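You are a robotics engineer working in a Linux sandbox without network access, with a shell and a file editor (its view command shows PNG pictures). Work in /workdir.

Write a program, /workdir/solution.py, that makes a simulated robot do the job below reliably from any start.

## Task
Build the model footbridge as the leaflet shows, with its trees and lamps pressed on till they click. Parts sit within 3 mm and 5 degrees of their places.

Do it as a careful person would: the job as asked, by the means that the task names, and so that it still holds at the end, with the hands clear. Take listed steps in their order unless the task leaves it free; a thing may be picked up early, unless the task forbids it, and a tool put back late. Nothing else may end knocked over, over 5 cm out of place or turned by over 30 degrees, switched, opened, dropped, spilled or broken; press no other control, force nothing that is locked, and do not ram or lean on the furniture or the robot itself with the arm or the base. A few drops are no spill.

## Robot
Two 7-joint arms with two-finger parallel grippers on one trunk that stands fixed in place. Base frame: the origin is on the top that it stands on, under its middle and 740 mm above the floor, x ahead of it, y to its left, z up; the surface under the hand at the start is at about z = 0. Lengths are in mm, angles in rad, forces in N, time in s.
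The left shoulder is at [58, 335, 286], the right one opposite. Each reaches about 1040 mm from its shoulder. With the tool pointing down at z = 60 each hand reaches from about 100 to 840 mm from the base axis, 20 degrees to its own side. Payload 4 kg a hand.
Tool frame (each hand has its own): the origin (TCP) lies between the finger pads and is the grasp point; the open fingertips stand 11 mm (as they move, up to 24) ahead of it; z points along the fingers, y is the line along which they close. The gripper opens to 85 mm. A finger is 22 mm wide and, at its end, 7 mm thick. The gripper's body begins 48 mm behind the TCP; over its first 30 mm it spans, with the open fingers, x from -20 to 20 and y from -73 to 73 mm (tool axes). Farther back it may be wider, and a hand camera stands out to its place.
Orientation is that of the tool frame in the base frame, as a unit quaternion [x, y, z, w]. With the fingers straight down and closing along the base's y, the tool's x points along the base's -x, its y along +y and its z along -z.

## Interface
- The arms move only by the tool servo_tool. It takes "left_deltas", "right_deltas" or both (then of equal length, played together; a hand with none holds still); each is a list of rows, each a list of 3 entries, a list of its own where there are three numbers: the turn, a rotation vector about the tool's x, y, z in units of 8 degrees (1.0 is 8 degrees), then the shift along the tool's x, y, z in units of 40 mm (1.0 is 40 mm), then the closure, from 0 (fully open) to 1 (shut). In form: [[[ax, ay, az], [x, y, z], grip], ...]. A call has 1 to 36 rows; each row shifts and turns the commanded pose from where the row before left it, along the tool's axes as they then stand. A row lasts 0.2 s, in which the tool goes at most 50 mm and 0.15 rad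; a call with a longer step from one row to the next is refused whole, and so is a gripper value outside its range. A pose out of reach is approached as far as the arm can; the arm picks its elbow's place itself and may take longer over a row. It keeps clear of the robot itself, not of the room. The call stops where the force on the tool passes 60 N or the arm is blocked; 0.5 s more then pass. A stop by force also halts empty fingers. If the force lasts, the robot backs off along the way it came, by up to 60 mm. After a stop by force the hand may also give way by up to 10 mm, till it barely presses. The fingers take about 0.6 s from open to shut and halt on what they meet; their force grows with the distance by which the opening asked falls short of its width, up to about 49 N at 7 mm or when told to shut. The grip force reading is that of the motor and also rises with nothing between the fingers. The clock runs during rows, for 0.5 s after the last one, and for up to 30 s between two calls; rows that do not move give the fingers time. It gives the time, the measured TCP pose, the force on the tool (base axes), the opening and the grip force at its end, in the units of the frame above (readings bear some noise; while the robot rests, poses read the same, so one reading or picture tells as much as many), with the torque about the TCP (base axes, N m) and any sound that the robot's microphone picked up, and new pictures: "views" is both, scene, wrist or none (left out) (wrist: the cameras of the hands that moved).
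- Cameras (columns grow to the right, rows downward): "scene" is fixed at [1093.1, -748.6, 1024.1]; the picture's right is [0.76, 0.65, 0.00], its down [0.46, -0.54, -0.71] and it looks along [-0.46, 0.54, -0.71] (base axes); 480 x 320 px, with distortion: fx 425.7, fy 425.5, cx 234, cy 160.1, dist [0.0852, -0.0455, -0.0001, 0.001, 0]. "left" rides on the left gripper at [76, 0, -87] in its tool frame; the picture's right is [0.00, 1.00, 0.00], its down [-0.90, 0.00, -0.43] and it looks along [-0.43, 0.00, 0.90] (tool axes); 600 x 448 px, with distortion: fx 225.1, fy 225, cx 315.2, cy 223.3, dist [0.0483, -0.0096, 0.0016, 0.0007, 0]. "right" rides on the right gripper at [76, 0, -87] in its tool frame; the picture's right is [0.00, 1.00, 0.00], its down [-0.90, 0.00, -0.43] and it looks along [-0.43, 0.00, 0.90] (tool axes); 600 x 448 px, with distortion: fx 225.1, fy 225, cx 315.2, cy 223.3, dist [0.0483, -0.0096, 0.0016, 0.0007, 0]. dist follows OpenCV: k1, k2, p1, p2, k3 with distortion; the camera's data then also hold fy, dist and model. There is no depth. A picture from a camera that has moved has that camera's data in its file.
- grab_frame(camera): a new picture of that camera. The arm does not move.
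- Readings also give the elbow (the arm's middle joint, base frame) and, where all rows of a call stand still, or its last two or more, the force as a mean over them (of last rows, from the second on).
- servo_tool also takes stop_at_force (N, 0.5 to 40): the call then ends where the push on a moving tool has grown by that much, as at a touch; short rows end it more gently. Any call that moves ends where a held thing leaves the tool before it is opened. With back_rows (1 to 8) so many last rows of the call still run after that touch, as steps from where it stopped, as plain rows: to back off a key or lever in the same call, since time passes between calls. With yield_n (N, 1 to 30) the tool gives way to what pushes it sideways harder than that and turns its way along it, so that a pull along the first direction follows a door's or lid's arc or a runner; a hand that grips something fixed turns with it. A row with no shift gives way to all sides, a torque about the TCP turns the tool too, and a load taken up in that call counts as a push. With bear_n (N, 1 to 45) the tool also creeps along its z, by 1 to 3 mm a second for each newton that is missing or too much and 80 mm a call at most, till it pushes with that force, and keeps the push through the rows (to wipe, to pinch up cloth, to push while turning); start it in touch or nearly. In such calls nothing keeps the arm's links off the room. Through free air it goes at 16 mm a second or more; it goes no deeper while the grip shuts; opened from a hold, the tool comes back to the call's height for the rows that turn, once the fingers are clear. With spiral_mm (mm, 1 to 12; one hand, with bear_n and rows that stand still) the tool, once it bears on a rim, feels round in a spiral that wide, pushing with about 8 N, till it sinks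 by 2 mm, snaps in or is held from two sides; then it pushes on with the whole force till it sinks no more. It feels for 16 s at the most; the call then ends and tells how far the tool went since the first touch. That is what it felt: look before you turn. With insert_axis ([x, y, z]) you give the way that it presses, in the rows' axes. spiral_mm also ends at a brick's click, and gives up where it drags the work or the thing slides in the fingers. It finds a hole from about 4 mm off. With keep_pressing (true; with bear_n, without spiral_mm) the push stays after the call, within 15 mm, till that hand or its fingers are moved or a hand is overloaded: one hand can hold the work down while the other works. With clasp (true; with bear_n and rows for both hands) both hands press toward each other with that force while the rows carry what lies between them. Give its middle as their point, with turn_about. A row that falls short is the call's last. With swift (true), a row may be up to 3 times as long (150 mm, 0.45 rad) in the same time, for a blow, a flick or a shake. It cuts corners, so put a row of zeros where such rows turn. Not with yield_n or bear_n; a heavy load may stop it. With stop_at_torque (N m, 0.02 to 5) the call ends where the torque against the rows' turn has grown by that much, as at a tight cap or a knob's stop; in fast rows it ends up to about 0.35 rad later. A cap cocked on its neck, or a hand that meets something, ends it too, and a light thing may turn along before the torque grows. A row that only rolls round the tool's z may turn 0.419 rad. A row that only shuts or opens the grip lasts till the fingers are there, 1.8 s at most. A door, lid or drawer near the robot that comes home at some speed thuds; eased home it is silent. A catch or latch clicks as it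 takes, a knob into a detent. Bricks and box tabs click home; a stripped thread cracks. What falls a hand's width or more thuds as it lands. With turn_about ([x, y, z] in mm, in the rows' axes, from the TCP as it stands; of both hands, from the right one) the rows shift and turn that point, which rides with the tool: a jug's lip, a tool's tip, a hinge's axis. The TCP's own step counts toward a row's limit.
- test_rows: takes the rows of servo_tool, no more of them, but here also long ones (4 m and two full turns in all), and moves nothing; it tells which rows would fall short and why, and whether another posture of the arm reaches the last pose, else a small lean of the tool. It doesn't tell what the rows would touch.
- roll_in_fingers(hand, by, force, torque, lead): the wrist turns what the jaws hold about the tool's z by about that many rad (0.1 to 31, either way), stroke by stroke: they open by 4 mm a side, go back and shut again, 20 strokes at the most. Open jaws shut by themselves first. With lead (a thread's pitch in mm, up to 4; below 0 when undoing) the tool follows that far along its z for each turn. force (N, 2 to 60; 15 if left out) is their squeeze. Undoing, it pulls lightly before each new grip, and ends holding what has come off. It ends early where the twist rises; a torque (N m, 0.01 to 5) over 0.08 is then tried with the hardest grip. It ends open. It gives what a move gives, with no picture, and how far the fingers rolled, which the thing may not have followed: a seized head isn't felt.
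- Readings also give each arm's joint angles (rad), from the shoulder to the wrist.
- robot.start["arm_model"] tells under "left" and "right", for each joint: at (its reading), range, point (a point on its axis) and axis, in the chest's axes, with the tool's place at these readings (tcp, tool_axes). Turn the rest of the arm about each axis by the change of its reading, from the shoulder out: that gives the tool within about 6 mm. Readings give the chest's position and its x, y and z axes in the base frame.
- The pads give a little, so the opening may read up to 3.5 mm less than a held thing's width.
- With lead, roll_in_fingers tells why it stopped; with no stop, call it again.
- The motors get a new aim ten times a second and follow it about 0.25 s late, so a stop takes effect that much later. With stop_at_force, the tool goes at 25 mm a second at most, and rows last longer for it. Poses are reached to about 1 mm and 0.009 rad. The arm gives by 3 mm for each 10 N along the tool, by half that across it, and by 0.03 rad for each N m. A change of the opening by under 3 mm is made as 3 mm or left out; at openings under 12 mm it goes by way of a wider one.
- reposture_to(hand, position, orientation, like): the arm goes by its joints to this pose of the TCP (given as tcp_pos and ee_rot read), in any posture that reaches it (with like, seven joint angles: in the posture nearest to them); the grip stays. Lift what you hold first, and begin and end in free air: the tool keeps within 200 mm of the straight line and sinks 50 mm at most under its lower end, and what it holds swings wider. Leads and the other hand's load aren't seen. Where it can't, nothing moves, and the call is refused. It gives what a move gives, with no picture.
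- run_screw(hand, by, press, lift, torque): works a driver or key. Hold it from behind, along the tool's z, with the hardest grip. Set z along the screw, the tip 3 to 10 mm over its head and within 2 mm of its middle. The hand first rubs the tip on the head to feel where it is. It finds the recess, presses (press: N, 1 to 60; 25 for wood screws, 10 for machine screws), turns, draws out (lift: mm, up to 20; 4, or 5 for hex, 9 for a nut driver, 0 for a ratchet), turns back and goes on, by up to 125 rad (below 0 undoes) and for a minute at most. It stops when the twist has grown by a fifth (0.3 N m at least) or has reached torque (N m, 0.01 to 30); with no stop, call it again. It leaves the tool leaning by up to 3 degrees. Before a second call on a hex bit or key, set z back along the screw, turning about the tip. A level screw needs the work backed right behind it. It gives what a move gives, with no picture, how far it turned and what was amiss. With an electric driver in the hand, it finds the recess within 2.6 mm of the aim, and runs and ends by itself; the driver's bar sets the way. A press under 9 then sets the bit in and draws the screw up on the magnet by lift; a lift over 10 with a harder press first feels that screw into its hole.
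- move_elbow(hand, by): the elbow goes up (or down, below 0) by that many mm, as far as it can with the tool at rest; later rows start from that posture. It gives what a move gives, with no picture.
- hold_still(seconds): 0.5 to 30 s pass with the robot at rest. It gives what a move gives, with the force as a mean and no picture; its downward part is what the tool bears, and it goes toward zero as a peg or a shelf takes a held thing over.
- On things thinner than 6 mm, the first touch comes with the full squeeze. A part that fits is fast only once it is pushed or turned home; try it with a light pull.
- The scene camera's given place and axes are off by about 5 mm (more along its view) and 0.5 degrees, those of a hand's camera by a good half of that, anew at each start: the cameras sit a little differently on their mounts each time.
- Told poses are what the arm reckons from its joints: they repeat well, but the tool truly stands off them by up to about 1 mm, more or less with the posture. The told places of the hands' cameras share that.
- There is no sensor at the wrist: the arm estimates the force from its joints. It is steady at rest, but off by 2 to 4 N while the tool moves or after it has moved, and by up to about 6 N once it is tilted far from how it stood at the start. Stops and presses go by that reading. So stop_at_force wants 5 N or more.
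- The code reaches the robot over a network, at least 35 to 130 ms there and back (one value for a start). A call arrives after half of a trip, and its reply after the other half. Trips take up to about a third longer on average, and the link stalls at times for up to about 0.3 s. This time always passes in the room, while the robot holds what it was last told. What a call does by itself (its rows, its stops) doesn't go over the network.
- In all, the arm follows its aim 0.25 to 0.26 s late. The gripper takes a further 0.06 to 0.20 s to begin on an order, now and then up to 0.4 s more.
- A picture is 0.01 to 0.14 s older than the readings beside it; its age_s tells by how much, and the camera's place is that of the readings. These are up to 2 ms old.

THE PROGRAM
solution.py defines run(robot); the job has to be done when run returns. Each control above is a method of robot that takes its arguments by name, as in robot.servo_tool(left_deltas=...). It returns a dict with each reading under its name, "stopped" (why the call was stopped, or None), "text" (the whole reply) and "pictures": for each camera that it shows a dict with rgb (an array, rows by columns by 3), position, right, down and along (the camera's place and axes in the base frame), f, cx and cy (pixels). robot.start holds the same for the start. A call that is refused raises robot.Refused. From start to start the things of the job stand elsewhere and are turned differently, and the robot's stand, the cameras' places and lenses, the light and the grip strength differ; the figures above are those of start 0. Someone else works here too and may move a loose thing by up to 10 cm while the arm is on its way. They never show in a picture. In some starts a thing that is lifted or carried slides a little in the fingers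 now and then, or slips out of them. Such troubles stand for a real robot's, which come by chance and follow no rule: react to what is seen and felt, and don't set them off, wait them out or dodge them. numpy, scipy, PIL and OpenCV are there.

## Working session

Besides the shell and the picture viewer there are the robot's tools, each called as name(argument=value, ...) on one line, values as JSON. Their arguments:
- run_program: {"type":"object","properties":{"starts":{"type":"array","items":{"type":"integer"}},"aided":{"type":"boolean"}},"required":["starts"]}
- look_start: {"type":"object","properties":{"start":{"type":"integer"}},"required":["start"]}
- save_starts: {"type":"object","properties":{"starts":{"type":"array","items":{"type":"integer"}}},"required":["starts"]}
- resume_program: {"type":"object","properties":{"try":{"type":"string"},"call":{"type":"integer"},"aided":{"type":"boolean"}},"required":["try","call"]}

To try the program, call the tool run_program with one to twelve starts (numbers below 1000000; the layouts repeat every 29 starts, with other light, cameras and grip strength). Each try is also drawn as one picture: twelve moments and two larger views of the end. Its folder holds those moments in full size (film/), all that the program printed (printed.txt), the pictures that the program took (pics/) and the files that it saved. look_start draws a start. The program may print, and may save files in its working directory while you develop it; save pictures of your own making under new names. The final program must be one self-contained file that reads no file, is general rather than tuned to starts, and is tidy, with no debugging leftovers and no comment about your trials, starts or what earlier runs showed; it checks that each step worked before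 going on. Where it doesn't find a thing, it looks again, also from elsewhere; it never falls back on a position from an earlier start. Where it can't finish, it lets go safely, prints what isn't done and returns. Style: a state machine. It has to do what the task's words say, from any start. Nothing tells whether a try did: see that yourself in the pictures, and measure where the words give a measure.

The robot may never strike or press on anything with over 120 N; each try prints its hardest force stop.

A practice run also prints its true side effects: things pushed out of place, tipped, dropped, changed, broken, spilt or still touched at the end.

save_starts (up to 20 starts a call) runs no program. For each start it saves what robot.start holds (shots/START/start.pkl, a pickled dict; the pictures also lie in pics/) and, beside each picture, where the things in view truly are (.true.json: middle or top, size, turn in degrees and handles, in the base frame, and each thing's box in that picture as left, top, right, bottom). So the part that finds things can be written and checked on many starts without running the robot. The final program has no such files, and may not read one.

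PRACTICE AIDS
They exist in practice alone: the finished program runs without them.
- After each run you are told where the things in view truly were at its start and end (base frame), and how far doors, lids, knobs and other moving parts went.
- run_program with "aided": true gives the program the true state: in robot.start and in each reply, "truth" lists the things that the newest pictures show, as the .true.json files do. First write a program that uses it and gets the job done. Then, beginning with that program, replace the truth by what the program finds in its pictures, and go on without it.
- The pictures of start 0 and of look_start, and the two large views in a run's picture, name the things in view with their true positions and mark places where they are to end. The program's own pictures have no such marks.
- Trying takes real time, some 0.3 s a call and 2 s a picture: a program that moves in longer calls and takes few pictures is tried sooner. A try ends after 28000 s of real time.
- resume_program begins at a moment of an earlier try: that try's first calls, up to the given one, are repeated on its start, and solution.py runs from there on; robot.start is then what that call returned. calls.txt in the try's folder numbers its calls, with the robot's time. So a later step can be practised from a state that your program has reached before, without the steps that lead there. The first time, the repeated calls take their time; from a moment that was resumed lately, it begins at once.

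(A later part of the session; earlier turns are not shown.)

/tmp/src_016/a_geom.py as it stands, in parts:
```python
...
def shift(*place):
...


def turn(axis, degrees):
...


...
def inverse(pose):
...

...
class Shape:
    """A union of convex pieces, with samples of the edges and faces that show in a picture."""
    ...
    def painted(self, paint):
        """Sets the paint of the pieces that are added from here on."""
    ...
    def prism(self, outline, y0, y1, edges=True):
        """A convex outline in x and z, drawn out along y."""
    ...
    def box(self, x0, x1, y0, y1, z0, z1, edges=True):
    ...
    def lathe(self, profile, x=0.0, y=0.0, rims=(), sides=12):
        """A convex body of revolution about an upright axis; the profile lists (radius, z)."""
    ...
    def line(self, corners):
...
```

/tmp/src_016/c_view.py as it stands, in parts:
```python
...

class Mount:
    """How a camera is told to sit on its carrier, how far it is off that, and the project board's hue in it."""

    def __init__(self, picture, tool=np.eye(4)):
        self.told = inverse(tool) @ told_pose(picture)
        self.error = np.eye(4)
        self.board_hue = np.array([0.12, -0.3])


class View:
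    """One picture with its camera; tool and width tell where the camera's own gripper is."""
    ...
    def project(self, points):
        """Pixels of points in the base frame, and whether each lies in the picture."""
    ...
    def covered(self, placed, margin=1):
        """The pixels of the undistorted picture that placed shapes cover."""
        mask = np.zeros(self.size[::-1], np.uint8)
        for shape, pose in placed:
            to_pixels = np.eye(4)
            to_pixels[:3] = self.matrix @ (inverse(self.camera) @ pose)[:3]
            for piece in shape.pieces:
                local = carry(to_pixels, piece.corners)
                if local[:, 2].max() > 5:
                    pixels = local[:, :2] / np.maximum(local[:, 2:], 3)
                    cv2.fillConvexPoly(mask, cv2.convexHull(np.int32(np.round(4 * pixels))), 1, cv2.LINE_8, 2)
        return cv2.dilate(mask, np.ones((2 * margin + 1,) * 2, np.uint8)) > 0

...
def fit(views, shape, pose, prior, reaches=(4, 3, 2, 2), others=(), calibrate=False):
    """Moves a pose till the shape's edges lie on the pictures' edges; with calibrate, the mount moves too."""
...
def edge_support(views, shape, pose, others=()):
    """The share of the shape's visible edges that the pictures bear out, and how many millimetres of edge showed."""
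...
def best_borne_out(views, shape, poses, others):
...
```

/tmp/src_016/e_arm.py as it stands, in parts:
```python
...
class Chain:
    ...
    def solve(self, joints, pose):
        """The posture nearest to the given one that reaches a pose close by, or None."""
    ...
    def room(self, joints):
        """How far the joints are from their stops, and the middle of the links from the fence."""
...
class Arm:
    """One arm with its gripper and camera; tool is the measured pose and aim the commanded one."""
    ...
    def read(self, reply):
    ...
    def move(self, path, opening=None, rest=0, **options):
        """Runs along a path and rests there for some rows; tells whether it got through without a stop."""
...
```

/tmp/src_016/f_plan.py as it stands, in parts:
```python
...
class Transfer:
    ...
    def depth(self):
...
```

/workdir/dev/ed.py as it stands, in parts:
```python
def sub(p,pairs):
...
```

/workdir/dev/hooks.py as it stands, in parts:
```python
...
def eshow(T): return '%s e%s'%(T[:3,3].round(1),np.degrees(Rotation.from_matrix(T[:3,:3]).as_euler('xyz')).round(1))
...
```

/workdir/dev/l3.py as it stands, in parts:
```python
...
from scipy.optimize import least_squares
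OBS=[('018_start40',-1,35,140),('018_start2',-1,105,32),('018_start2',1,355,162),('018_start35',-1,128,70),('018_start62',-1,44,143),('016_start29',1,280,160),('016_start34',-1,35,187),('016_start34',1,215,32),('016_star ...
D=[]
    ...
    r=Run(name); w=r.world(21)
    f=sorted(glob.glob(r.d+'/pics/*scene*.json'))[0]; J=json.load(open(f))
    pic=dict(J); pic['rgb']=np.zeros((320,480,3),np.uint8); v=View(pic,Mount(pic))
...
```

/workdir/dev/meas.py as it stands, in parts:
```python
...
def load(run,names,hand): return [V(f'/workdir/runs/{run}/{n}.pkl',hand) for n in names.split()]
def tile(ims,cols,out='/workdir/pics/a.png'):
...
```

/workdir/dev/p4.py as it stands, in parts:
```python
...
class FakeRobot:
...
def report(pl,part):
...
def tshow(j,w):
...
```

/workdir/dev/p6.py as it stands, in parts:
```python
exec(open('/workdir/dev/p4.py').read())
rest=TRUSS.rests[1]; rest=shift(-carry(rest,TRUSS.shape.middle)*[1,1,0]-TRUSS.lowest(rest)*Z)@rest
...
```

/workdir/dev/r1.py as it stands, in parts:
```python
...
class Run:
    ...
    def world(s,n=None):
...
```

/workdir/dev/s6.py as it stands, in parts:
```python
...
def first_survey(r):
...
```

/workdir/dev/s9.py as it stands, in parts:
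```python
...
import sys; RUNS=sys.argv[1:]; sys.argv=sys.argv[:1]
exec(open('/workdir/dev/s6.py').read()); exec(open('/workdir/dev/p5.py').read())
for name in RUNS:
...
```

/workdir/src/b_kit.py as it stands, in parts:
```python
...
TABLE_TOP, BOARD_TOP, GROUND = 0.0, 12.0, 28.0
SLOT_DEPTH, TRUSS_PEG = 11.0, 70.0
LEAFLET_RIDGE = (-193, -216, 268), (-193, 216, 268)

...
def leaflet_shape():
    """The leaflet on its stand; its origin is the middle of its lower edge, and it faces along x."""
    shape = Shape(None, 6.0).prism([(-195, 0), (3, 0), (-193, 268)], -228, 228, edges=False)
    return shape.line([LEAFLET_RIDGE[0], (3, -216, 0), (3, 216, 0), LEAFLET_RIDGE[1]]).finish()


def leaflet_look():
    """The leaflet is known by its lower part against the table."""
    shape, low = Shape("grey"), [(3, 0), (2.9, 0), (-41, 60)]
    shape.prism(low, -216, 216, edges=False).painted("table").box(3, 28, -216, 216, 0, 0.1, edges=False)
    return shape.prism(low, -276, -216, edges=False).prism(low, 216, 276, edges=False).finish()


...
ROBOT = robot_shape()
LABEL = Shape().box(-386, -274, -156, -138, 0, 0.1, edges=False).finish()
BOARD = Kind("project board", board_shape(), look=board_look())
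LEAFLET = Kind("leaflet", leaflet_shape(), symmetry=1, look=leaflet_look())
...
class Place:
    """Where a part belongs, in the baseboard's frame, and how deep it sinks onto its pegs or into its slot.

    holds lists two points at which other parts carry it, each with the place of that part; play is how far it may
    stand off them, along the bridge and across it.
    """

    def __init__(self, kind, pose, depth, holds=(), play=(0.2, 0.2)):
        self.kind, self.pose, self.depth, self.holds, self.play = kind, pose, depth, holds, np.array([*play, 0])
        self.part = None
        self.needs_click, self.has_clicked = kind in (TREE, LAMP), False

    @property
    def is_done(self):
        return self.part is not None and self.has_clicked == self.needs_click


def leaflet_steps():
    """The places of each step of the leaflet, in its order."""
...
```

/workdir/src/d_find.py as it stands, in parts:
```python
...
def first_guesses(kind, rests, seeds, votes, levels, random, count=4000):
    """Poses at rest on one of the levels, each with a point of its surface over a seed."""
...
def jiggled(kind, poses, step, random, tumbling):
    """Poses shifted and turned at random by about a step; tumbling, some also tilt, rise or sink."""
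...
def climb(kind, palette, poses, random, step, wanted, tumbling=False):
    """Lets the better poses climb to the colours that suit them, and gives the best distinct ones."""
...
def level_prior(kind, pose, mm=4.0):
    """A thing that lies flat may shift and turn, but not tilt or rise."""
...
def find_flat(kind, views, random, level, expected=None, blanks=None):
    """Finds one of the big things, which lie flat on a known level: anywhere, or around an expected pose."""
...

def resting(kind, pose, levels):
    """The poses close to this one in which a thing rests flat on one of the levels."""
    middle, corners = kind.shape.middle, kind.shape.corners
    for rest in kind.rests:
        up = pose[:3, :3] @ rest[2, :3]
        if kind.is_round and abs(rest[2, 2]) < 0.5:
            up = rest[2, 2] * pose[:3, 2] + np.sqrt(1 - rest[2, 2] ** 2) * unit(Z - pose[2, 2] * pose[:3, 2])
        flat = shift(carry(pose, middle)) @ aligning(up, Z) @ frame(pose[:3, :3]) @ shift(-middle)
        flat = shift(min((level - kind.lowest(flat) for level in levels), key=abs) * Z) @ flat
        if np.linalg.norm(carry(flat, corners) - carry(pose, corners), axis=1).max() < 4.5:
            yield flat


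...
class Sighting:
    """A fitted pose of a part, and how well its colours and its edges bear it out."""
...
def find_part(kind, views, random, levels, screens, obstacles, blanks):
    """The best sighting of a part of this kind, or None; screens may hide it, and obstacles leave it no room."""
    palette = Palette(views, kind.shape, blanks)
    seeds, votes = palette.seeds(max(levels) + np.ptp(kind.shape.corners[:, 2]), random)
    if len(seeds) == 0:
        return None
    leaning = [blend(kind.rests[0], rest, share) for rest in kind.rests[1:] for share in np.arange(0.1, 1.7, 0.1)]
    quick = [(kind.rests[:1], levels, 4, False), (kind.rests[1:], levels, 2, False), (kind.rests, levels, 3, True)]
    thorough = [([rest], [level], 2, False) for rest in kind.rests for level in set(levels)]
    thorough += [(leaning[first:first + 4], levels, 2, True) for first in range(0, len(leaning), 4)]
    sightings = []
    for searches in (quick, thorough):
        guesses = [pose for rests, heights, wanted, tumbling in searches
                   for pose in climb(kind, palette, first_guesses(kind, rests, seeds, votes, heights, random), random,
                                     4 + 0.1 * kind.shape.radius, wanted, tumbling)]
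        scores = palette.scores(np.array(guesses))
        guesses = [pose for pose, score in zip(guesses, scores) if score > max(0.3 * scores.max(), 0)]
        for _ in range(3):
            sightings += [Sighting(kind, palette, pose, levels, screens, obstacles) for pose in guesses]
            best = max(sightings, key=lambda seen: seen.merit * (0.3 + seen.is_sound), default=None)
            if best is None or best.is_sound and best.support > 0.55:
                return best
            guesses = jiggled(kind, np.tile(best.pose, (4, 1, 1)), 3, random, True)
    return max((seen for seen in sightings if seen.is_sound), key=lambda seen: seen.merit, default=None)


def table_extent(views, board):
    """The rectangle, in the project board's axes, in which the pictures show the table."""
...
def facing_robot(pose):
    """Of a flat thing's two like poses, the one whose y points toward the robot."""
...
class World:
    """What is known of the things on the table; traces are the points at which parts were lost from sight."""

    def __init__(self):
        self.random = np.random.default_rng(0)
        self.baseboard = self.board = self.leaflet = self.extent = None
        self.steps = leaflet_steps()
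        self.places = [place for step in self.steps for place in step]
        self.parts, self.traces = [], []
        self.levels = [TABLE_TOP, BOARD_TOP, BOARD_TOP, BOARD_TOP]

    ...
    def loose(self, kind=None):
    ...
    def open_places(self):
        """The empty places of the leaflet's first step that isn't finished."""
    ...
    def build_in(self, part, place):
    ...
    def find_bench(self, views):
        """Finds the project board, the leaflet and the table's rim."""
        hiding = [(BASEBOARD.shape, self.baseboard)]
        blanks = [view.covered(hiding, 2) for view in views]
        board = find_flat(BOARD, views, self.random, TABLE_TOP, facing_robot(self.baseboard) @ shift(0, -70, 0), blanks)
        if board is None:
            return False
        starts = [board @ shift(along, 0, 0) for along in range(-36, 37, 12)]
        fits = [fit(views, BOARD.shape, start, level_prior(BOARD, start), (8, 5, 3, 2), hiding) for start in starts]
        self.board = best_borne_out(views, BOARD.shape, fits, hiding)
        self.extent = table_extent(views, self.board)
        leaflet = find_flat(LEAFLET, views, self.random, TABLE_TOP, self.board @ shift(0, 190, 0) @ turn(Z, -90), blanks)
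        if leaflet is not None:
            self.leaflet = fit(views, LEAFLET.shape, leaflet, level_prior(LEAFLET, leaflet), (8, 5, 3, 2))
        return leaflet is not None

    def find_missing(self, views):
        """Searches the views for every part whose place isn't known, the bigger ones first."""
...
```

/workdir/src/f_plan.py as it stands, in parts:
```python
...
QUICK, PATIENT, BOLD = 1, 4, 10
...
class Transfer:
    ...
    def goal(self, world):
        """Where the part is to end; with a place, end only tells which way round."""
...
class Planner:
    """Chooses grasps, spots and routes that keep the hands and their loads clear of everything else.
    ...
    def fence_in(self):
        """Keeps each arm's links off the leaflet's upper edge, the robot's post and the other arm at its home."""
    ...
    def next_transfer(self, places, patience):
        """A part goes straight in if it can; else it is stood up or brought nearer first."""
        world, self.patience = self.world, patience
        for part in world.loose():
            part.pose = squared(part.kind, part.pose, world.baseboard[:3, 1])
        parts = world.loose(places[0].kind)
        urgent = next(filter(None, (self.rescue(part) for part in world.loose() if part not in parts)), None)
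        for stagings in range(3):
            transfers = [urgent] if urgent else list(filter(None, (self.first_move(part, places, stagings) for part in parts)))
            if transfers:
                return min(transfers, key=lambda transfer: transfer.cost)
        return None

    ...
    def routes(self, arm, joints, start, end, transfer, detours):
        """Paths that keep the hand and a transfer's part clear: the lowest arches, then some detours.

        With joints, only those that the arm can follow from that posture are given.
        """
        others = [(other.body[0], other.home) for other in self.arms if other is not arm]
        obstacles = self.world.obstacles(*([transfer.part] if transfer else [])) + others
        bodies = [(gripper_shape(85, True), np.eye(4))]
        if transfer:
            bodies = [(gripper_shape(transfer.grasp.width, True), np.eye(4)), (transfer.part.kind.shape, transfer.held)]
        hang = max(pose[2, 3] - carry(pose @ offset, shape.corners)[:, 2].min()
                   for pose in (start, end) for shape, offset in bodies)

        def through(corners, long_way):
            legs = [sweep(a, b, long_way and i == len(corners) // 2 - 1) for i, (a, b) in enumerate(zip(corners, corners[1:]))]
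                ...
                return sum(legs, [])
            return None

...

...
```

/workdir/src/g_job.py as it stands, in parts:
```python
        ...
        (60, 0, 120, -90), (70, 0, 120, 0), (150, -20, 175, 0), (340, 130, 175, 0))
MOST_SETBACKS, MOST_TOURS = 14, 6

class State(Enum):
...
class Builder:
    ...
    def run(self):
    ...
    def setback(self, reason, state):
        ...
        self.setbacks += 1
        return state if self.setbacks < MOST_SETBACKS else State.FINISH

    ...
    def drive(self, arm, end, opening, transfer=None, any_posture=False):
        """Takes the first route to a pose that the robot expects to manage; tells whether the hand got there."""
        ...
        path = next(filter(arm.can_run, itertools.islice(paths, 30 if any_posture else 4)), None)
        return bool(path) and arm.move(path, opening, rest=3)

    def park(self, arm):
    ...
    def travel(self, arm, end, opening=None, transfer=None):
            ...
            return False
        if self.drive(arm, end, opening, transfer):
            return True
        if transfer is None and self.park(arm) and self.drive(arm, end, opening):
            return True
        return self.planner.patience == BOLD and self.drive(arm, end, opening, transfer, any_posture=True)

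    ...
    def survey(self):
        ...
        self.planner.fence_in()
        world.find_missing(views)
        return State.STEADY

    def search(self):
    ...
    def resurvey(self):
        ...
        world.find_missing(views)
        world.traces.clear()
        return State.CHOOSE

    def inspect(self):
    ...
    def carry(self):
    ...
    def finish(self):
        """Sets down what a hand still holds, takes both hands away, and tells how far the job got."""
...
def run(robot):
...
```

```bash
cd /workdir; cat > dev/l4.py <<'E'
exec(open('/workdir/dev/s6.py').read().replace('if A2:','if 0:'))
def shape(slope,half,length=297):
    x,z=-length*np.cos(np.radians(slope)),length*np.sin(np.radians(slope))
    s=Shape(None,6.0).prism([(-195,0),(0,0),(x,z)],-half-0.01,half+0.01,edges=False)
    return s.line([(x,-half,z),(0,-half,0),(0,half,0),(x,half,z)]).finish()
runs=['018_start40','018_start2','016_start34','016_start38','016_start57','017_start3']
D=[]
for name in runs:
    r=Run(name); w,vs=first_survey(r); D.append((vs,r.world(21).leaflet))
for slope in (56,59,61,62,63,65):
    for half in (207,210,213,216):
        s=shape(slope,half); out=[]
        for vs,L in D:
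            p=fit(vs,s,L,level_prior(LEAFLET,L),(12,8,5,3,2)); out.append(edge_support(vs,s,p)[0])
        print(slope,half,np.round(out,2),round(np.mean(out),3),flush=True)
E
python dev/l4.py
```

```text
56 207 [0.56 0.45 0.51 0.45 0.42 0.53] 0.485
56 210 [0.56 0.46 0.49 0.48 0.43 0.5 ] 0.485
56 213 [0.56 0.45 0.54 0.48 0.45 0.54] 0.502
56 216 [0.54 0.42 0.5  0.44 0.43 0.51] 0.475
59 207 [0.58 0.43 0.5  0.45 0.43 0.54] 0.489
59 210 [0.56 0.45 0.51 0.47 0.45 0.51] 0.491
59 213 [0.57 0.43 0.51 0.47 0.45 0.53] 0.49
59 216 [0.54 0.42 0.48 0.44 0.44 0.52] 0.473
61 207 [0.57 0.43 0.53 0.46 0.45 0.53] 0.495
61 210 [0.59 0.42 0.52 0.49 0.46 0.53] 0.503
61 213 [0.58 0.43 0.52 0.47 0.44 0.53] 0.495
61 216 [0.55 0.4  0.48 0.45 0.45 0.51] 0.472
62 207 [0.58 0.43 0.53 0.46 0.46 0.54] 0.502
62 210 [0.62 0.44 0.54 0.49 0.47 0.55] 0.519
62 213 [0.59 0.44 0.52 0.49 0.46 0.53] 0.506
62 216 [0.55 0.42 0.49 0.47 0.46 0.52] 0.484
63 207 [0.58 0.44 0.54 0.47 0.46 0.55] 0.506
63 210 [0.63 0.47 0.56 0.51 0.49 0.56] 0.538
63 213 [0.59 0.45 0.52 0.51 0.47 0.54] 0.512
63 216 [0.55 0.43 0.49 0.48 0.47 0.52] 0.49
65 207 [0.58 0.45 0.53 0.48 0.45 0.54] 0.502
65 210 [0.63 0.48 0.59 0.5  0.49 0.58] 0.546
65 213 [0.58 0.45 0.53 0.48 0.47 0.54] 0.507
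65 216 [0.57 0.43 0.51 0.46 0.46 0.53] 0.493
```

```bash
cd /workdir; sed -i 's/for slope in (56,59,61,62,63,65)/for slope in (63.5,64,64.5,65,66,67)/; s/for half in (207,210,213,216)/for half in (209,210,211)/' dev/l4.py; python dev/l4.py
```

```text
63.5 209 [0.57 0.44 0.53 0.47 0.46 0.53] 0.5
63.5 210 [0.63 0.48 0.57 0.51 0.5  0.57] 0.541
63.5 211 [0.6  0.47 0.56 0.51 0.49 0.58] 0.537
64 209 [0.58 0.44 0.53 0.47 0.46 0.52] 0.502
64 210 [0.63 0.48 0.58 0.5  0.5  0.58] 0.544
64 211 [0.6  0.47 0.56 0.5  0.49 0.58] 0.535
64.5 209 [0.59 0.44 0.51 0.47 0.46 0.52] 0.501
64.5 210 [0.63 0.48 0.58 0.5  0.5  0.58] 0.546
64.5 211 [0.6  0.47 0.56 0.5  0.49 0.58] 0.532
65 209 [0.59 0.44 0.53 0.47 0.47 0.53] 0.505
65 210 [0.63 0.48 0.59 0.5  0.49 0.58] 0.546
65 211 [0.6  0.46 0.56 0.5  0.48 0.58] 0.529
66 209 [0.6  0.44 0.53 0.47 0.47 0.54] 0.509
66 210 [0.63 0.47 0.58 0.5  0.49 0.58] 0.543
66 211 [0.59 0.46 0.55 0.5  0.48 0.57] 0.525
67 209 [0.6  0.44 0.54 0.47 0.46 0.54] 0.508
67 210 [0.63 0.46 0.57 0.5  0.48 0.58] 0.538
67 211 [0.59 0.46 0.54 0.49 0.47 0.57] 0.52
```

```bash
cd /workdir; python - <<'E'
exec(open('/workdir/dev/ed.py').read())
sub('src/b_kit.py',[
("LEAFLET_RIDGE = (-193, -216, 268), (-193, 216, 268)","LEAFLET_RIDGE = (-126, -210, 269), (-126, 210, 269)"),
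('''    shape = Shape(None, 6.0).prism([(-195, 0), (3, 0), (-193, 268)], -228, 228, edges=False)
    return shape.line([LEAFLET_RIDGE[0], (3, -216, 0), (3, 216, 0), LEAFLET_RIDGE[1]]).finish()''',
'''    shape = Shape(None, 6.0).prism([(-195, 0), (0, 0), (-126, 269), (-145, 269)], -220, 220, edges=False)
    return shape.line([LEAFLET_RIDGE[0], (0, -210, 0), (0, 210, 0), LEAFLET_RIDGE[1]]).finish()'''),
('''    shape, low = Shape("grey"), [(3, 0), (2.9, 0), (-41, 60)]
    shape.prism(low, -216, 216, edges=False).painted("table").box(3, 28, -216, 216, 0, 0.1, edges=False)
    return shape.prism(low, -276, -216, edges=False).prism(low, 216, 276, edges=False).finish()''',
'''    shape, low = Shape("grey"), [(0, 0), (-0.1, 0), (-28, 60)]
    shape.prism(low, -210, 210, edges=False).painted("table").box(0, 25, -210, 210, 0, 0.1, edges=False)
    return shape.prism(low, -270, -210, edges=False).prism(low, 210, 270, edges=False).finish()'''),
])
sub('src/c_view.py',[
('''                local = carry(to_pixels, piece.corners)
                if local[:, 2].max() > 5:
                    pixels = local[:, :2] / np.maximum(local[:, 2:], 3)
''','''                local = ahead_of(carry(to_pixels, piece.corners), 5)
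                if len(local):
                    pixels = local[:, :2] / local[:, 2:]
'''),
('''class Mount:''','''def ahead_of(corners, depth):
    """Points that span the part of a convex body whose z is beyond a depth."""
    front, back = corners[corners[:, 2] > depth, None], corners[corners[:, 2] <= depth]
    cuts = front + (back - front) * (front[..., 2:] - depth) / (front - back)[..., 2:]
    return np.vstack([front[:, 0], *cuts])


class Mount:'''),
])
E
cat > dev/l5.py <<'E'
exec(open('/workdir/dev/s6.py').read().replace('if A2:','if 0:'))
ims=[]
for name in A2:
    r=Run(name); w,vs=first_survey(r); w.find_bench(vs)
    f=sorted(glob.glob(r.d+'/pics/*scene*.json'))[0]; J=json.load(open(f))
    im=cv2.imread(f[:-4]+'png')[:,:,::-1].copy(); pic=dict(J); pic['rgb']=im
    v=View(pic,Mount(pic)); s=2
    big=cv2.resize(im,None,fx=s,fy=s,interpolation=cv2.INTER_CUBIC)
    pts=carry(w.leaflet,[LEAFLET_RIDGE[0],(0,-210,0),(0,210,0),LEAFLET_RIDGE[1]]); u=v.project(pts)[0]*s+0.5
    cv2.polylines(big,[np.int32(u)],True,(255,0,255),1)
    cv2.polylines(big,[np.int32(v.project(carry(w.leaflet,[(0,-220,0),(-195,-220,0),(-195,220,0),(0,220,0)]))[0]*s+0.5)],False,(0,255,255),1)
    c=np.int32(u.mean(0)); big=cv2.copyMakeBorder(big,300,300,300,300,0)[c[1]+120:c[1]+480,c[0]+120:c[0]+480].copy()
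    cv2.putText(big,name,(3,14),0,0.5,(255,0,255),1); print(name,eshow(inverse(w.board)@w.leaflet),'%.2f'%edge_support(vs,LEAFLET.shape,w.leaflet)[0],eshow(inverse(r.world(21).leaflet)@w.leaflet),flush=True)
    ims.append(big)
tile(ims,5)
E
nproc; python dev/l5.py 018_start40 018_start2 018_start35 018_start62 016_start29 016_start34 016_start36 016_start38 016_start48 016_start52
```

```text
2
018_start40 [-32.24 233.4  -12.02] e[  0.    -0.   -84.39] 0.63 [ 3.    4.13 -0.  ] e[-0.   -0.   -0.01]
018_start2 [ 64.17 202.82 -12.  ] e[  0.    -0.   -89.39] 0.36 [  2.96 -24.93  -0.  ] e[-0.    0.   -0.04]
018_start35 [ 37.25 229.88 -11.97] e[  0.    -0.   -89.35] 0.51 [  3.01 -22.57  -0.  ] e[ 0.    0.   -0.02]
018_start62 [ 21.63 224.5  -11.98] e[  0.    -0.   -89.23] 0.52 [3.02 3.37 0.  ] e[ 0.   -0.    0.01]
016_start29 [ -9.46 190.26 -11.97] e[  0.    -0.   -90.71] 0.41 [  3.01 -15.57  -0.  ] e[ 0.   -0.   -0.01]
016_start34 [  7.67 225.37 -11.96] e[ -0.    -0.   -95.45] 0.50 [  3.01 -20.11   0.  ] e[ 0.   -0.   -0.02]
016_start36 [ 62.15 234.99 -12.01] e[  0.    -0.   -90.01] 0.63 [ 3.02 -0.81 -0.  ] e[-0. -0. -0.]
016_start38 [ 25.71 210.56 -11.99] e[ -0.     0.   -94.84] 0.52 [ 3.   4.2 -0. ] e[-0.   -0.    0.02]
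016_start48 [ 82.49 196.93 -12.03] e[ -0.     0.   -94.33] 0.51 [ 3.01 -0.38 -0.  ] e[ 0.   -0.   -0.01]
016_start52 [ 81.14 225.37 -11.98] e[  0.    -0.   -83.39] 0.50 [ 3.01  1.94 -0.  ] e[ 0. -0. -0.]
```

View /workdir/pics/a.png

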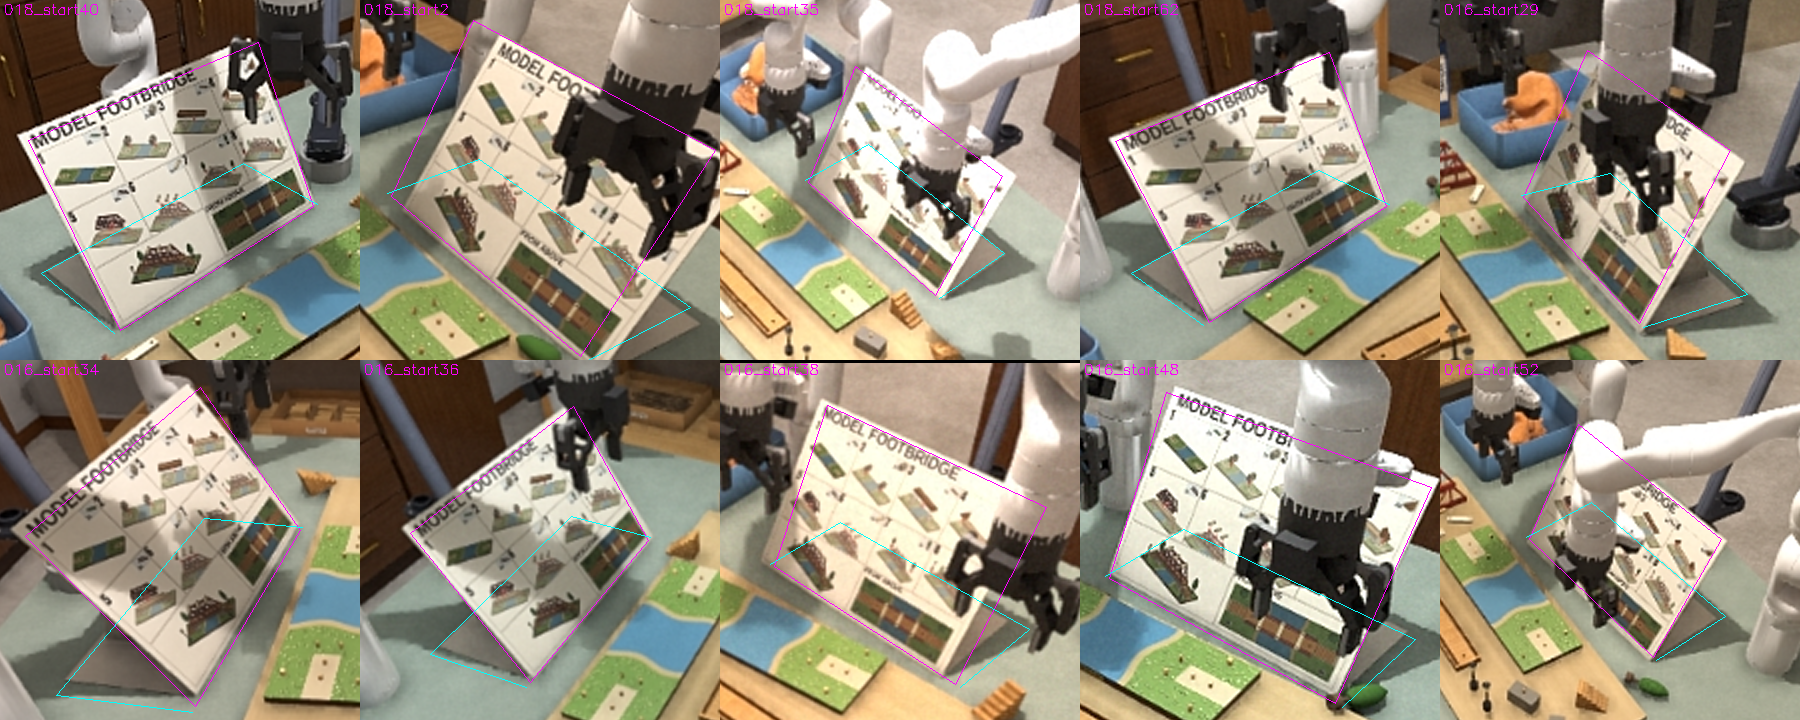

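```bash
cd /workdir; python - <<'E'
exec(open('/workdir/dev/ed.py').read())
sub('src/b_kit.py',[
("LEAFLET_RIDGE = (-126, -210, 269), (-126, 210, 269)","LEAFLET_RIDGE = (-130, -210, 278), (-130, 210, 278)"),
("(-126, 269), (-145, 269)]","(-130, 278), (-145, 278)]"),
])
sub('src/d_find.py',[
(('''        board = find_flat(BOARD, views''','''        return leaflet is not None
'''),'''        board = find_flat(BOARD, views, self.random, TABLE_TOP, facing_robot(self.baseboard) @ shift(0, -70, 0), blanks)
        if board is None:
            return False
        self.board = fit_along(BOARD, views, board, X, hiding)
        self.extent = table_extent(views, self.board)
        leaflet = find_flat(LEAFLET, views, self.random, TABLE_TOP, self.board @ shift(0, 190, 0) @ turn(Z, -90), blanks)
        if leaflet is not None:
            self.leaflet = fit_along(LEAFLET, views, leaflet, Y, hiding)
        return leaflet is not None
'''),
('''def resting(kind''','''def fit_along(kind, views, pose, axis, screens):
    """Fits a big flat thing whose place along one of its axes is known only roughly."""
    starts = [pose @ shift(along * axis) for along in range(-36, 37, 12)]
    fits = [fit(views, kind.shape, start, level_prior(kind, start), (8, 5, 3, 2), screens) for start in starts]
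    return best_borne_out(views, kind.shape, fits, screens)


def resting(kind'''),
])
E
grep -n "def find_bench" -A16 src/d_find.py; python dev/l5.py 018_start40 018_start2 018_start35 018_start62 016_start29 016_start34 016_start36 016_start38 016_start48 016_start52
```

```text
407:    def find_bench(self, views):
408-        """Finds the project board, the leaflet and the table's rim."""
409-        hiding = [(BASEBOARD.shape, self.baseboard)]
410-        blanks = [view.covered(hiding, 2) for view in views]
411-        board = find_flat(BOARD, views, self.random, TABLE_TOP, facing_robot(self.baseboard) @ shift(0, -70, 0), blanks)
412-        if board is None:
413-            return False
414-        self.board = fit_along(BOARD, views, board, X, hiding)
415-        self.extent = table_extent(views, self.board)
416-        leaflet = find_flat(LEAFLET, views, self.random, TABLE_TOP, self.board @ shift(0, 190, 0) @ turn(Z, -90), blanks)
417-        if leaflet is not None:
418-            self.leaflet = fit_along(LEAFLET, views, leaflet, Y, hiding)
419-        return leaflet is not None
420-        return leaflet is not None
421-
422-    def find_missing(self, views):
423-        """Searches the views for every part whose place isn't known, the bigger ones first."""
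018_start40 [-32.24 233.4  -12.02] e[  0.    -0.   -84.39] 0.63 [ 3.    4.13 -0.  ] e[ 0.   -0.   -0.01]
018_start2 [ 86.81 203.07 -12.  ] e[ -0.    -0.   -89.35] 0.48 [ 2.97 -2.29 -0.  ] e[-0. -0. -0.]
018_start35 [ 54.55 230.09 -11.97] e[  0.    -0.   -89.34] 0.60 [ 3.01 -5.26 -0.  ] e[-0.    0.   -0.01]
018_start62 [ 21.63 224.5  -11.98] e[  0.    -0.   -89.23] 0.52 [3.02 3.38 0.  ] e[ 0.   -0.    0.01]
016_start29 [  7.47 190.03 -11.97] e[ -0.    -0.   -90.68] 0.50 [ 3.03  1.37 -0.  ] e[-0.   -0.    0.02]
016_start34 [ 25.14 223.7  -11.96] e[ -0.    -0.   -95.42] 0.59 [ 3.02 -2.56  0.  ] e[-0. -0. -0.]
016_start36 [ 62.13 235.   -12.01] e[  0.    -0.   -90.01] 0.63 [ 3.01 -0.83 -0.  ] e[-0. -0.  0.]
016_start38 [ 25.7  210.56 -11.99] e[ -0.     0.   -94.84] 0.52 [ 3.   4.2 -0. ] e[-0.   -0.    0.03]
016_start48 [ 82.49 196.93 -12.03] e[ -0.     0.   -94.32] 0.51 [ 3.01 -0.38 -0.  ] e[ 0. -0. -0.]
016_start52 [ 81.11 225.37 -11.98] e[  0.    -0.   -83.39] 0.50 [ 3.01  1.9  -0.  ] e[ 0. -0.  0.]
```

View /workdir/pics/a.png

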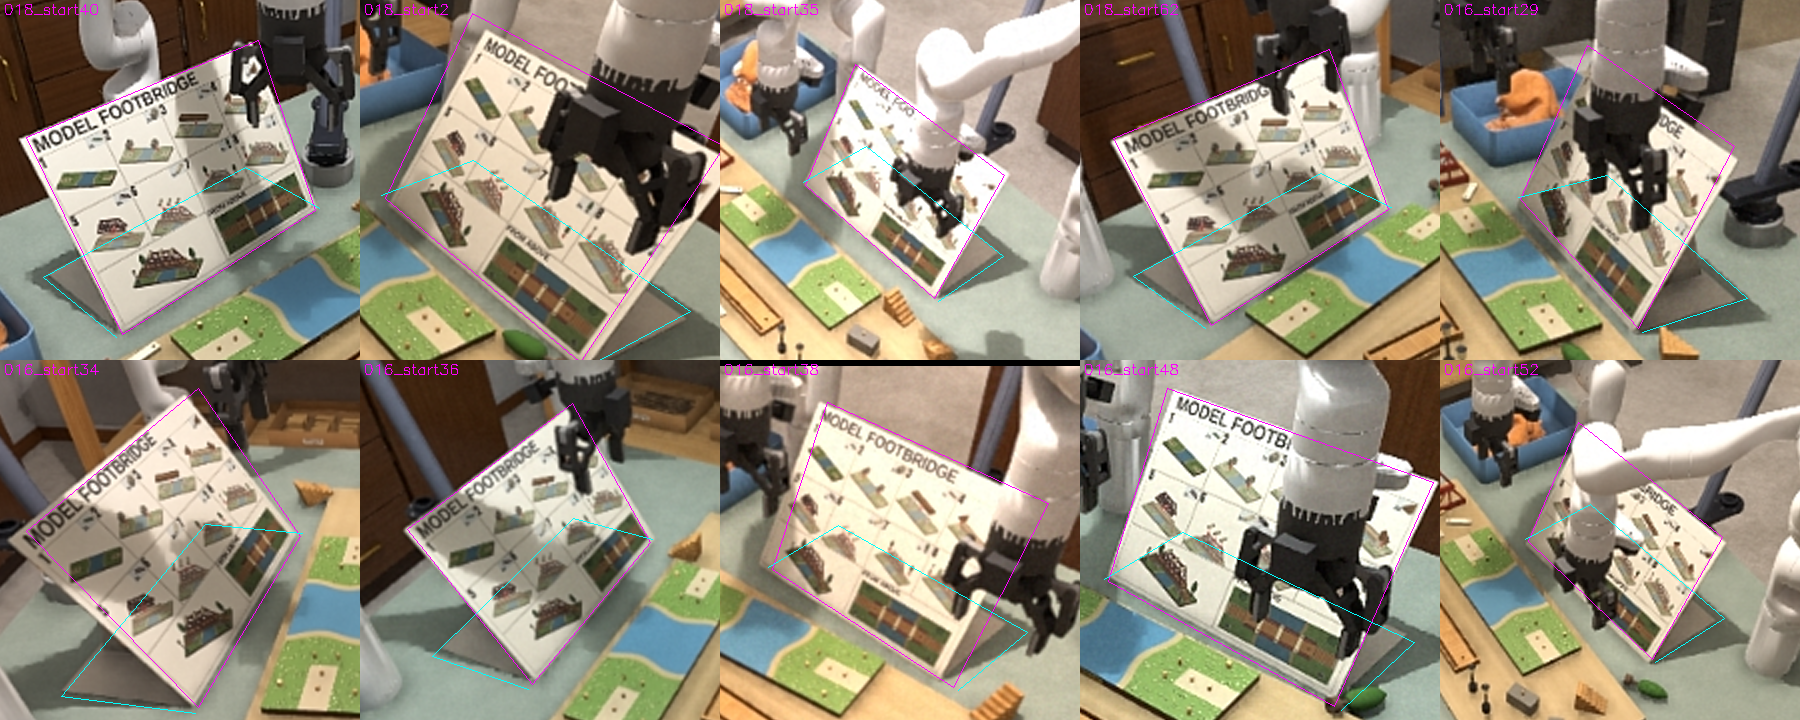

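```bash
cd /workdir; python - <<'E'
exec(open('/workdir/dev/ed.py').read())
sub('src/d_find.py',[
('''        return leaflet is not None
        return leaflet is not None
''','''        return leaflet is not None
'''),
('''    for searches in (quick, thorough):
''','''    for number, searches in enumerate((quick, thorough, quick, quick)):
        if number > 1 and sightings:
            middles = [carry(seen.pose, kind.shape.middle)[:2] for seen in sightings]
            fresh = cKDTree(middles).query(seeds[:, :2])[0] > kind.shape.radius
            seeds, votes = seeds[fresh], votes[fresh]
        if len(seeds) == 0:
            break
'''),
('''    seeds, votes = palette.seeds(max(levels) + np.ptp(kind.shape.corners[:, 2]), random)
    if len(seeds) == 0:
        return None
''','''    seeds, votes = palette.seeds(max(levels) + np.ptp(kind.shape.corners[:, 2]), random)
'''),
('''    """The best sighting of a part of this kind, or None; screens may hide it, and obstacles leave it no room."""
''','''    """The best sighting of a part of this kind, or None; screens may hide it, and obstacles leave it no room.

    A quick search is followed by a thorough one, and then by quick ones away from whatever misled those.
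    """
'''),
])
E
sed -n '/^def find_part/,/^def table_extent/p' src/d_find.py; cat dev/p4.py; sed -n 305,320p <(cat src/e_arm.py src/f_plan.py)
```

```text
def find_part(kind, views, random, levels, screens, obstacles, blanks):
    """The best sighting of a part of this kind, or None; screens may hide it, and obstacles leave it no room.

    A quick search is followed by a thorough one, and then by quick ones away from whatever misled those.
    """
    palette = Palette(views, kind.shape, blanks)
    seeds, votes = palette.seeds(max(levels) + np.ptp(kind.shape.corners[:, 2]), random)
    leaning = [blend(kind.rests[0], rest, share) for rest in kind.rests[1:] for share in np.arange(0.1, 1.7, 0.1)]
    quick = [(kind.rests[:1], levels, 4, False), (kind.rests[1:], levels, 2, False), (kind.rests, levels, 3, True)]
    thorough = [([rest], [level], 2, False) for rest in kind.rests for level in set(levels)]
    thorough += [(leaning[first:first + 4], levels, 2, True) for first in range(0, len(leaning), 4)]
    sightings = []
    for number, searches in enumerate((quick, thorough, quick, quick)):
        if number > 1 and sightings:
            middles = [carry(seen.pose, kind.shape.middle)[:2] for seen in sightings]
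            fresh = cKDTree(middles).query(seeds[:, :2])[0] > kind.shape.radius
            seeds, votes = seeds[fresh], votes[fresh]
        if len(seeds) == 0:
            break
        guesses = [pose for rests, heights, wanted, tumbling in searches
                   for pose in climb(kind, palette, first_guesses(kind, rests, seeds, votes, heights, random), random,
                                     4 + 0.1 * kind.shape.radius, wanted, tumbling)]
        scores = palette.scores(np.array(guesses))
        guesses = [pose for pose, score in zip(guesses, scores) if score > max(0.3 * scores.max(), 0)]
        for _ in range(3):
            sightings += [Sighting(kind, palette, pose, levels, screens, obstacles) for pose in guesses]
            best = max(sightings, key=lambda seen: seen.merit * (0.3 + seen.is_sound), default=None)
            if best is None or best.is_sound and best.support > 0.55:
                return best
            guesses = jiggled(kind, np.tile(best.pose, (4, 1, 1)), 3, random, True)
    return max((seen for seen in sightings if seen.is_sound), key=lambda seen: seen.merit, default=None)


def table_extent(views, board):
exec(open('/workdir/dev/r1.py').read())
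import collections
class FakeRobot:
    def __init__(s,n): s.start=pickle.load(open('/workdir/shots/%d/start.pkl'%(n%29 if n%29!=14 else 43),'rb'))
def setup(name,n):
    r=Run(name); w=r.world(n); arms=[Arm(FakeRobot(int(name.split('start')[1])),h) for h in('right','left')]
    for a in arms: a.aim=a.tool=a.home; a.joints=a.chain.solve(a.home_joints,a.home)
    pl=Planner(w,arms); pl.fence_in(); return r,w,arms,pl
def why(pl,arm,part,pose,g,spreads):
    w=pl.world; tool=pose@inverse(g.held); j=arm.posture_at(tool)
    if j is None: return 'ik'
    shut=gripper_shape(g.width,True)
    if gap(shut,tool,w.floors(),2)<1.2: return 'floor'
    for q in w.parts:
        if q is not part and gap(shut,tool,[(q.kind.shape,q.pose)],3)<2: return q.kind.name
    if gap(shut,tool,w.things(part),3)<2: return 'leaflet/robot'
    if not pl.hand_room(part,pose,g,spreads): return 'spread'
    if not pl.visit(arm,part,pose,g,spreads): return 'follow'
    return 'ok'
def report(pl,part):
    part.pose=squared(part.kind,part.pose,Y); print(part.kind.name,part.middle.round(),'axis',part.pose[:3,2].round(2))
    for arm,_ in pl.arms_for(part.middle):
        C=collections.defaultdict(collections.Counter)
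        for g in grasps(part.kind,part.pose):
            C[(g.width,round(heading((inverse(g.held)[:3,2]@np.array([-Z,X+Y,Z]).T))))][why(pl,arm,part,part.pose,g,SPREADS)]+=1
        print('  ',arm.hand,' '.join('%s:%s'%(k,'OK' if c['ok'] else '/'.join(x for x in c if c[x])) for k,c in sorted(C.items())))
def tshow(j,w):
    if not j: return 'None'
    tool=j.part.pose@inverse(j.held); end=j.goal(w)@inverse(j.held)
    return '%s %s %s %s cost %.0f width %d open %.0f/%.0f lean %.0f/%.0f tcp %s'%(j.part.kind.name,j.part.middle.round(),j.arm.hand,'seat' if j.place else eshow(j.end),j.cost,j.grasp.width,j.opening,j.release,lean(tool),lean(end),inverse(j.held)[:3,3].round())
if A2 and ':' in A2[0]:
  for a in A2:
    name,n=a.split(':'); r,w,arms,pl=setup(name,int(n)); places=w.open_places()
    for p in w.loose(places[0].kind): report(pl,p)
    t0=time.time(); print(tshow(pl.next_transfer(places,1) or pl.next_transfer(places,4),w),'%.0fs'%(time.time()-t0))
        """The cost of what a loaded hand would brush on the upright way to or from a pose."""
        things, hand = self.world.things(part), gripper_shape(grasp.width, True)
        lifts = [shift(0, 0, rise) @ pose for rise in (14, 28, 45, 70, 100)]
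        brushed = max(overlap(part.kind.shape, lift, things) for lift in lifts)
        return 10 * brushed + 10 * (3 - min(gap(hand, lift @ inverse(grasp.held), things, 3) for lift in lifts))

    def visit(self, arm, part, pose, grasp, spreads):
        """What it costs an arm to hold the part at a pose: cost, finger spread and wrist angle; or None."""
        tool = pose @ inverse(grasp.held)
        joints = arm.posture_at(tool)
        room = (joints is not None or self.patience == BOLD) and self.hand_room(part, pose, grasp, spreads)
        if not room:
            return None
        ways_out = at_height(shift(0, 0, 30) @ tool, 150), tool @ shift(0, 0, -grasp.standoff)
        if joints is not None and all(arm.chain.follows(joints, sweep(tool, far)) for far in ways_out):
            strain, wrist = 20 * max(0.8 - joints[3], 0), joints[6]
```

```bash
cd /workdir; python - <<'E'
exec(open('/workdir/dev/ed.py').read())
sub('src/d_find.py',[
(('''    for number, searches in enumerate((quick''','''    return max((seen for seen in sightings if seen.is_sound)'''),
'''    for searches in (quick, thorough, quick, quick):
        if len(seeds) == 0:
            break
        guesses = [pose for rests, heights, wanted, tumbling in searches
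                   for pose in climb(kind, palette, first_guesses(kind, rests, seeds, votes, heights, random), random,
                                     4 + 0.1 * kind.shape.radius, wanted, tumbling)]
        scores = palette.scores(np.array(guesses))
        if scores.max() <= 0:
            break
        guesses, fresh = [pose for pose, score in zip(guesses, scores) if score > 0.3 * scores.max()], []
        for _ in range(3):
            fresh += [Sighting(kind, palette, pose, levels, screens, obstacles) for pose in guesses]
            best = max(fresh, key=lambda seen: seen.merit * (0.3 + seen.is_sound))
            if best.is_sound and best.support > 0.55:
                return best
            guesses = jiggled(kind, np.tile(best.pose, (4, 1, 1)), 3, random, True)
        if sightings:
            tried = cKDTree([carry(seen.pose, kind.shape.middle)[:2] for seen in fresh])
            untried = tried.query(seeds[:, :2])[0] > kind.shape.radius
            seeds, votes = seeds[untried], votes[untried]
        sightings += fresh
'''),
('''        self.parts, self.traces = [], []
''','''        self.parts, self.traces, self.bumps = [], [], []
'''),
('''    """What is known of the things on the table; traces are the points at which parts were lost from sight."""''',
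'''    """What is known of the things on the table.

    Traces are the points at which parts were lost from sight, and bumps those at which a travelling hand met something.
    """'''),
])
E
sed -n '/^def find_part/,/^def table_extent/p' src/d_find.py; cat dev/ed.py
```

```text
def find_part(kind, views, random, levels, screens, obstacles, blanks):
    """The best sighting of a part of this kind, or None; screens may hide it, and obstacles leave it no room.

    A quick search is followed by a thorough one, and then by quick ones away from whatever misled those.
    """
    palette = Palette(views, kind.shape, blanks)
    seeds, votes = palette.seeds(max(levels) + np.ptp(kind.shape.corners[:, 2]), random)
    leaning = [blend(kind.rests[0], rest, share) for rest in kind.rests[1:] for share in np.arange(0.1, 1.7, 0.1)]
    quick = [(kind.rests[:1], levels, 4, False), (kind.rests[1:], levels, 2, False), (kind.rests, levels, 3, True)]
    thorough = [([rest], [level], 2, False) for rest in kind.rests for level in set(levels)]
    thorough += [(leaning[first:first + 4], levels, 2, True) for first in range(0, len(leaning), 4)]
    sightings = []
    for searches in (quick, thorough, quick, quick):
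        if len(seeds) == 0:
            break
        guesses = [pose for rests, heights, wanted, tumbling in searches
                   for pose in climb(kind, palette, first_guesses(kind, rests, seeds, votes, heights, random), random,
                                     4 + 0.1 * kind.shape.radius, wanted, tumbling)]
        scores = palette.scores(np.array(guesses))
        if scores.max() <= 0:
            break
        guesses, fresh = [pose for pose, score in zip(guesses, scores) if score > 0.3 * scores.max()], []
        for _ in range(3):
            fresh += [Sighting(kind, palette, pose, levels, screens, obstacles) for pose in guesses]
            best = max(fresh, key=lambda seen: seen.merit * (0.3 + seen.is_sound))
            if best.is_sound and best.support > 0.55:
                return best
            guesses = jiggled(kind, np.tile(best.pose, (4, 1, 1)), 3, random, True)
        if sightings:
            tried = cKDTree([carry(seen.pose, kind.shape.middle)[:2] for seen in fresh])
            untried = tried.query(seeds[:, :2])[0] > kind.shape.radius
            seeds, votes = seeds[untried], votes[untried]
        sightings += fresh
    return max((seen for seen in sightings if seen.is_sound), key=lambda seen: seen.merit, default=None)


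def table_extent(views, board):
def sub(p,pairs):
    p='/workdir/'+p; s=open(p).read()
    for a,b in pairs:
        if isinstance(a,tuple):
            i=s.index(a[0]); j=s.index(a[1],i) if a[1] else len(s); s=s[:i]+b+s[j:]
        else:
            assert s.count(a)==1,(p,a,s.count(a)); s=s.replace(a,b)
    open(p,'w').write(s)
```

```bash
cd /workdir; python - <<'E'
exec(open('/workdir/dev/ed.py').read())
sub('src/b_kit.py',[
('''LABEL = Shape()''','''BUMP = Shape().lathe([(60, -400), (60, 15)], sides=8).finish()
LABEL = Shape()'''),
])
sub('src/f_plan.py',[
('''        obstacles = self.world.obstacles(*([transfer.part] if transfer else [])) + others
''','''        bumps = [(BUMP, shift(point)) for point in self.world.bumps]
        obstacles = self.world.obstacles(*([transfer.part] if transfer else [])) + others + bumps
'''),
])
sub('src/e_arm.py',[
('''    @property
    def heard_click(self):''','''    @property
    def has_bumped(self):
        return bool(self.stopped) and "left the tool" not in self.stopped

    @property
    def heard_click(self):'''),
])
sub('src/g_job.py',[
('MOST_SETBACKS, MOST_TOURS = 14, 6','MOST_SETBACKS, MOST_BUMPS, MOST_TOURS = 14, 4, 7'),
('''        return state if self.setbacks < MOST_SETBACKS else State.FINISH''','''        return state if self.setbacks < MOST_SETBACKS and len(self.world.bumps) < MOST_BUMPS else State.FINISH'''),
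('''        return bool(path) and arm.move(path, opening, rest=3)
''','''        arrived = bool(path) and arm.move(path, opening, rest=3)
        if path and arm.has_bumped:
            self.world.bumps.append(arm.tool[:3, 3])
        return arrived
'''),
('''        if self.drive(arm, end, opening, transfer):
            return True
''','''        if self.drive(arm, end, opening, transfer):
            return True
        if arm.has_bumped:
            return False
'''),
('''        world.find_missing(views)
        return State.STEADY
''','''        world.find_missing(views)
        return State.STEADY if len(world.parts) == len(world.places) else State.RESURVEY
'''),
('''        world.traces.clear()
        return State.CHOOSE
''','''        world.traces.clear()
        return State.STEADY
'''),
])
E
cat > dev/l6.py <<'E'
exec(open('/workdir/dev/s6.py').read().replace('if A2:','if 0:'))
B2=A2; A2=[]
exec(open('/workdir/dev/p4.py').read().split('\n',1)[1])
# l6.py run...: survey offline, then plan the whole job with ideal results
for name in B2:
    r=Run(name); w,vs=first_survey(r); t0=time.time(); w.find_bench(vs); w.find_missing(vs)
    print(name,'parts',len(w.parts),'min support %.2f'%min(p.seen.support for p in w.parts),'%.0fs'%(time.time()-t0),flush=True)
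    arms=[Arm(FakeRobot(int(name.split('start')[1])),h) for h in('right','left')]
    for a in arms: a.aim=a.tool=a.home; a.joints=a.chain.solve(a.home_joints,a.home)
    pl=Planner(w,arms); pl.fence_in(); n=0; pickle.dump((w.baseboard,w.board,w.leaflet,w.extent,[(p.kind.name,p.pose) for p in w.parts]),open('/tmp/world_%s.pkl'%name,'wb'))
    while w.open_places() and n<25:
        n+=1; t0=time.time(); j=pl.next_transfer(w.open_places(),QUICK) or pl.next_transfer(w.open_places(),PATIENT)
        if not j: print('   NO PLAN',w.open_places()[0].kind.name); [report(pl,p) for p in w.loose(w.open_places()[0].kind)]; break
        if not j.place or j.cost>60 or len(B2)==1: print('  ',pl.patience,tshow(j,w),'%.0fs'%(time.time()-t0),flush=True)
        j.part.pose=j.goal(w)
        if j.place: w.build_in(j.part,j.place)
    print('   transfers',n,flush=True)
E
python dev/l6.py 018_start40
```

```text
018_start40 parts 14 min support 0.56 67s
   1 pier [234. 226.  36.] right seat cost 10 width 30 open 48/38 lean 0/0 tcp [ 0.  0. 37.] 5s
   1 pier [157. 296.  35.] right seat cost 45 width 30 open 48/38 lean 16/15 tcp [ 0. -3. 36.] 4s
   1 deck [481. 100.  20.] left seat cost 16 width 58 open 76/66 lean 0/0 tcp [ 0.  0. 22.] 4s
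   1 stair [115.  79.  32.] right [156.83 145.23  12.03] e[  0.     0.   165.16] cost 27 width 34 open 52/42 lean 3/15 tcp [17.  0. 36.] 18s
   1 stair [157. 145.  38.] right seat cost 21 width 34 open 52/42 lean 0/0 tcp [14.  0. 41.] 7s
   NO PLAN stair
stair [  0. 229.  29.] axis [-0.34  0.01  0.94]
   right (20, -75):OK (20, -60):OK (20, -45):OK (20, -30):OK (20, -15):OK (20, 0):OK (20, 15):OK (20, 30):OK (30, -75):ik (30, -60):OK (30, -45):OK (30, -30):OK (30, -15):OK (30, 0):OK (30, 15):OK (30, 30):OK (34, -60):ik (34, -45):ik/leaflet/robot (34, -30):OK (34, -15):OK (34, 0):OK (34, 15):ik (34, 30):ik (34, 45):ik (34, 60):ik (40, -75):ik (40, -60):leaflet/robot/ik (40, -45):spread (40, -30):OK (40, -15):OK (40, 0):OK (40, 15):OK (40, 30):OK (50, -75):ik (50, -60):leaflet/robot/ik (50, -45):leaflet/robot (50, -30):ik (50, -15):OK (50, 0):OK (50, 15):OK (50, 30):OK (60, -75):ik (60, -60):leaflet/robot/ik (60, -45):leaflet/robot (60, -30):ik (60, -15):OK (60, 0):OK (60, 15):OK (60, 30):OK
   left (20, -75):ik (20, -60):ik (20, -45):ik (20, -30):ik (20, -15):ik (20, 0):ik (20, 15):ik (20, 30):ik (30, -75):ik (30, -60):ik (30, -45):ik (30, -30):ik (30, -15):ik (30, 0):ik (30, 15):ik (30, 30):OK (34, -60):ik (34, -45):leaflet/robot/ik (34, -30):OK (34, -15):ik (34, 0):ik (34, 15):ik (34, 30):ik (34, 45):ik (34, 60):ik (40, -75):ik (40, -60):ik (40, -45):ik (40, -30):ik (40, -15):ik (40, 0):ik (40, 15):ik (40, 30):OK (50, -75):ik (50, -60):ik (50, -45):ik (50, -30):ik (50, -15):ik (50, 0):ik (50, 15):ik (50, 30):OK (60, -75):ik (60, -60):ik (60, -45):ik (60, -30):ik (60, -15):ik (60, 0):ik (60, 15):ik (60, 30):ik/floor
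   transfers 6
```

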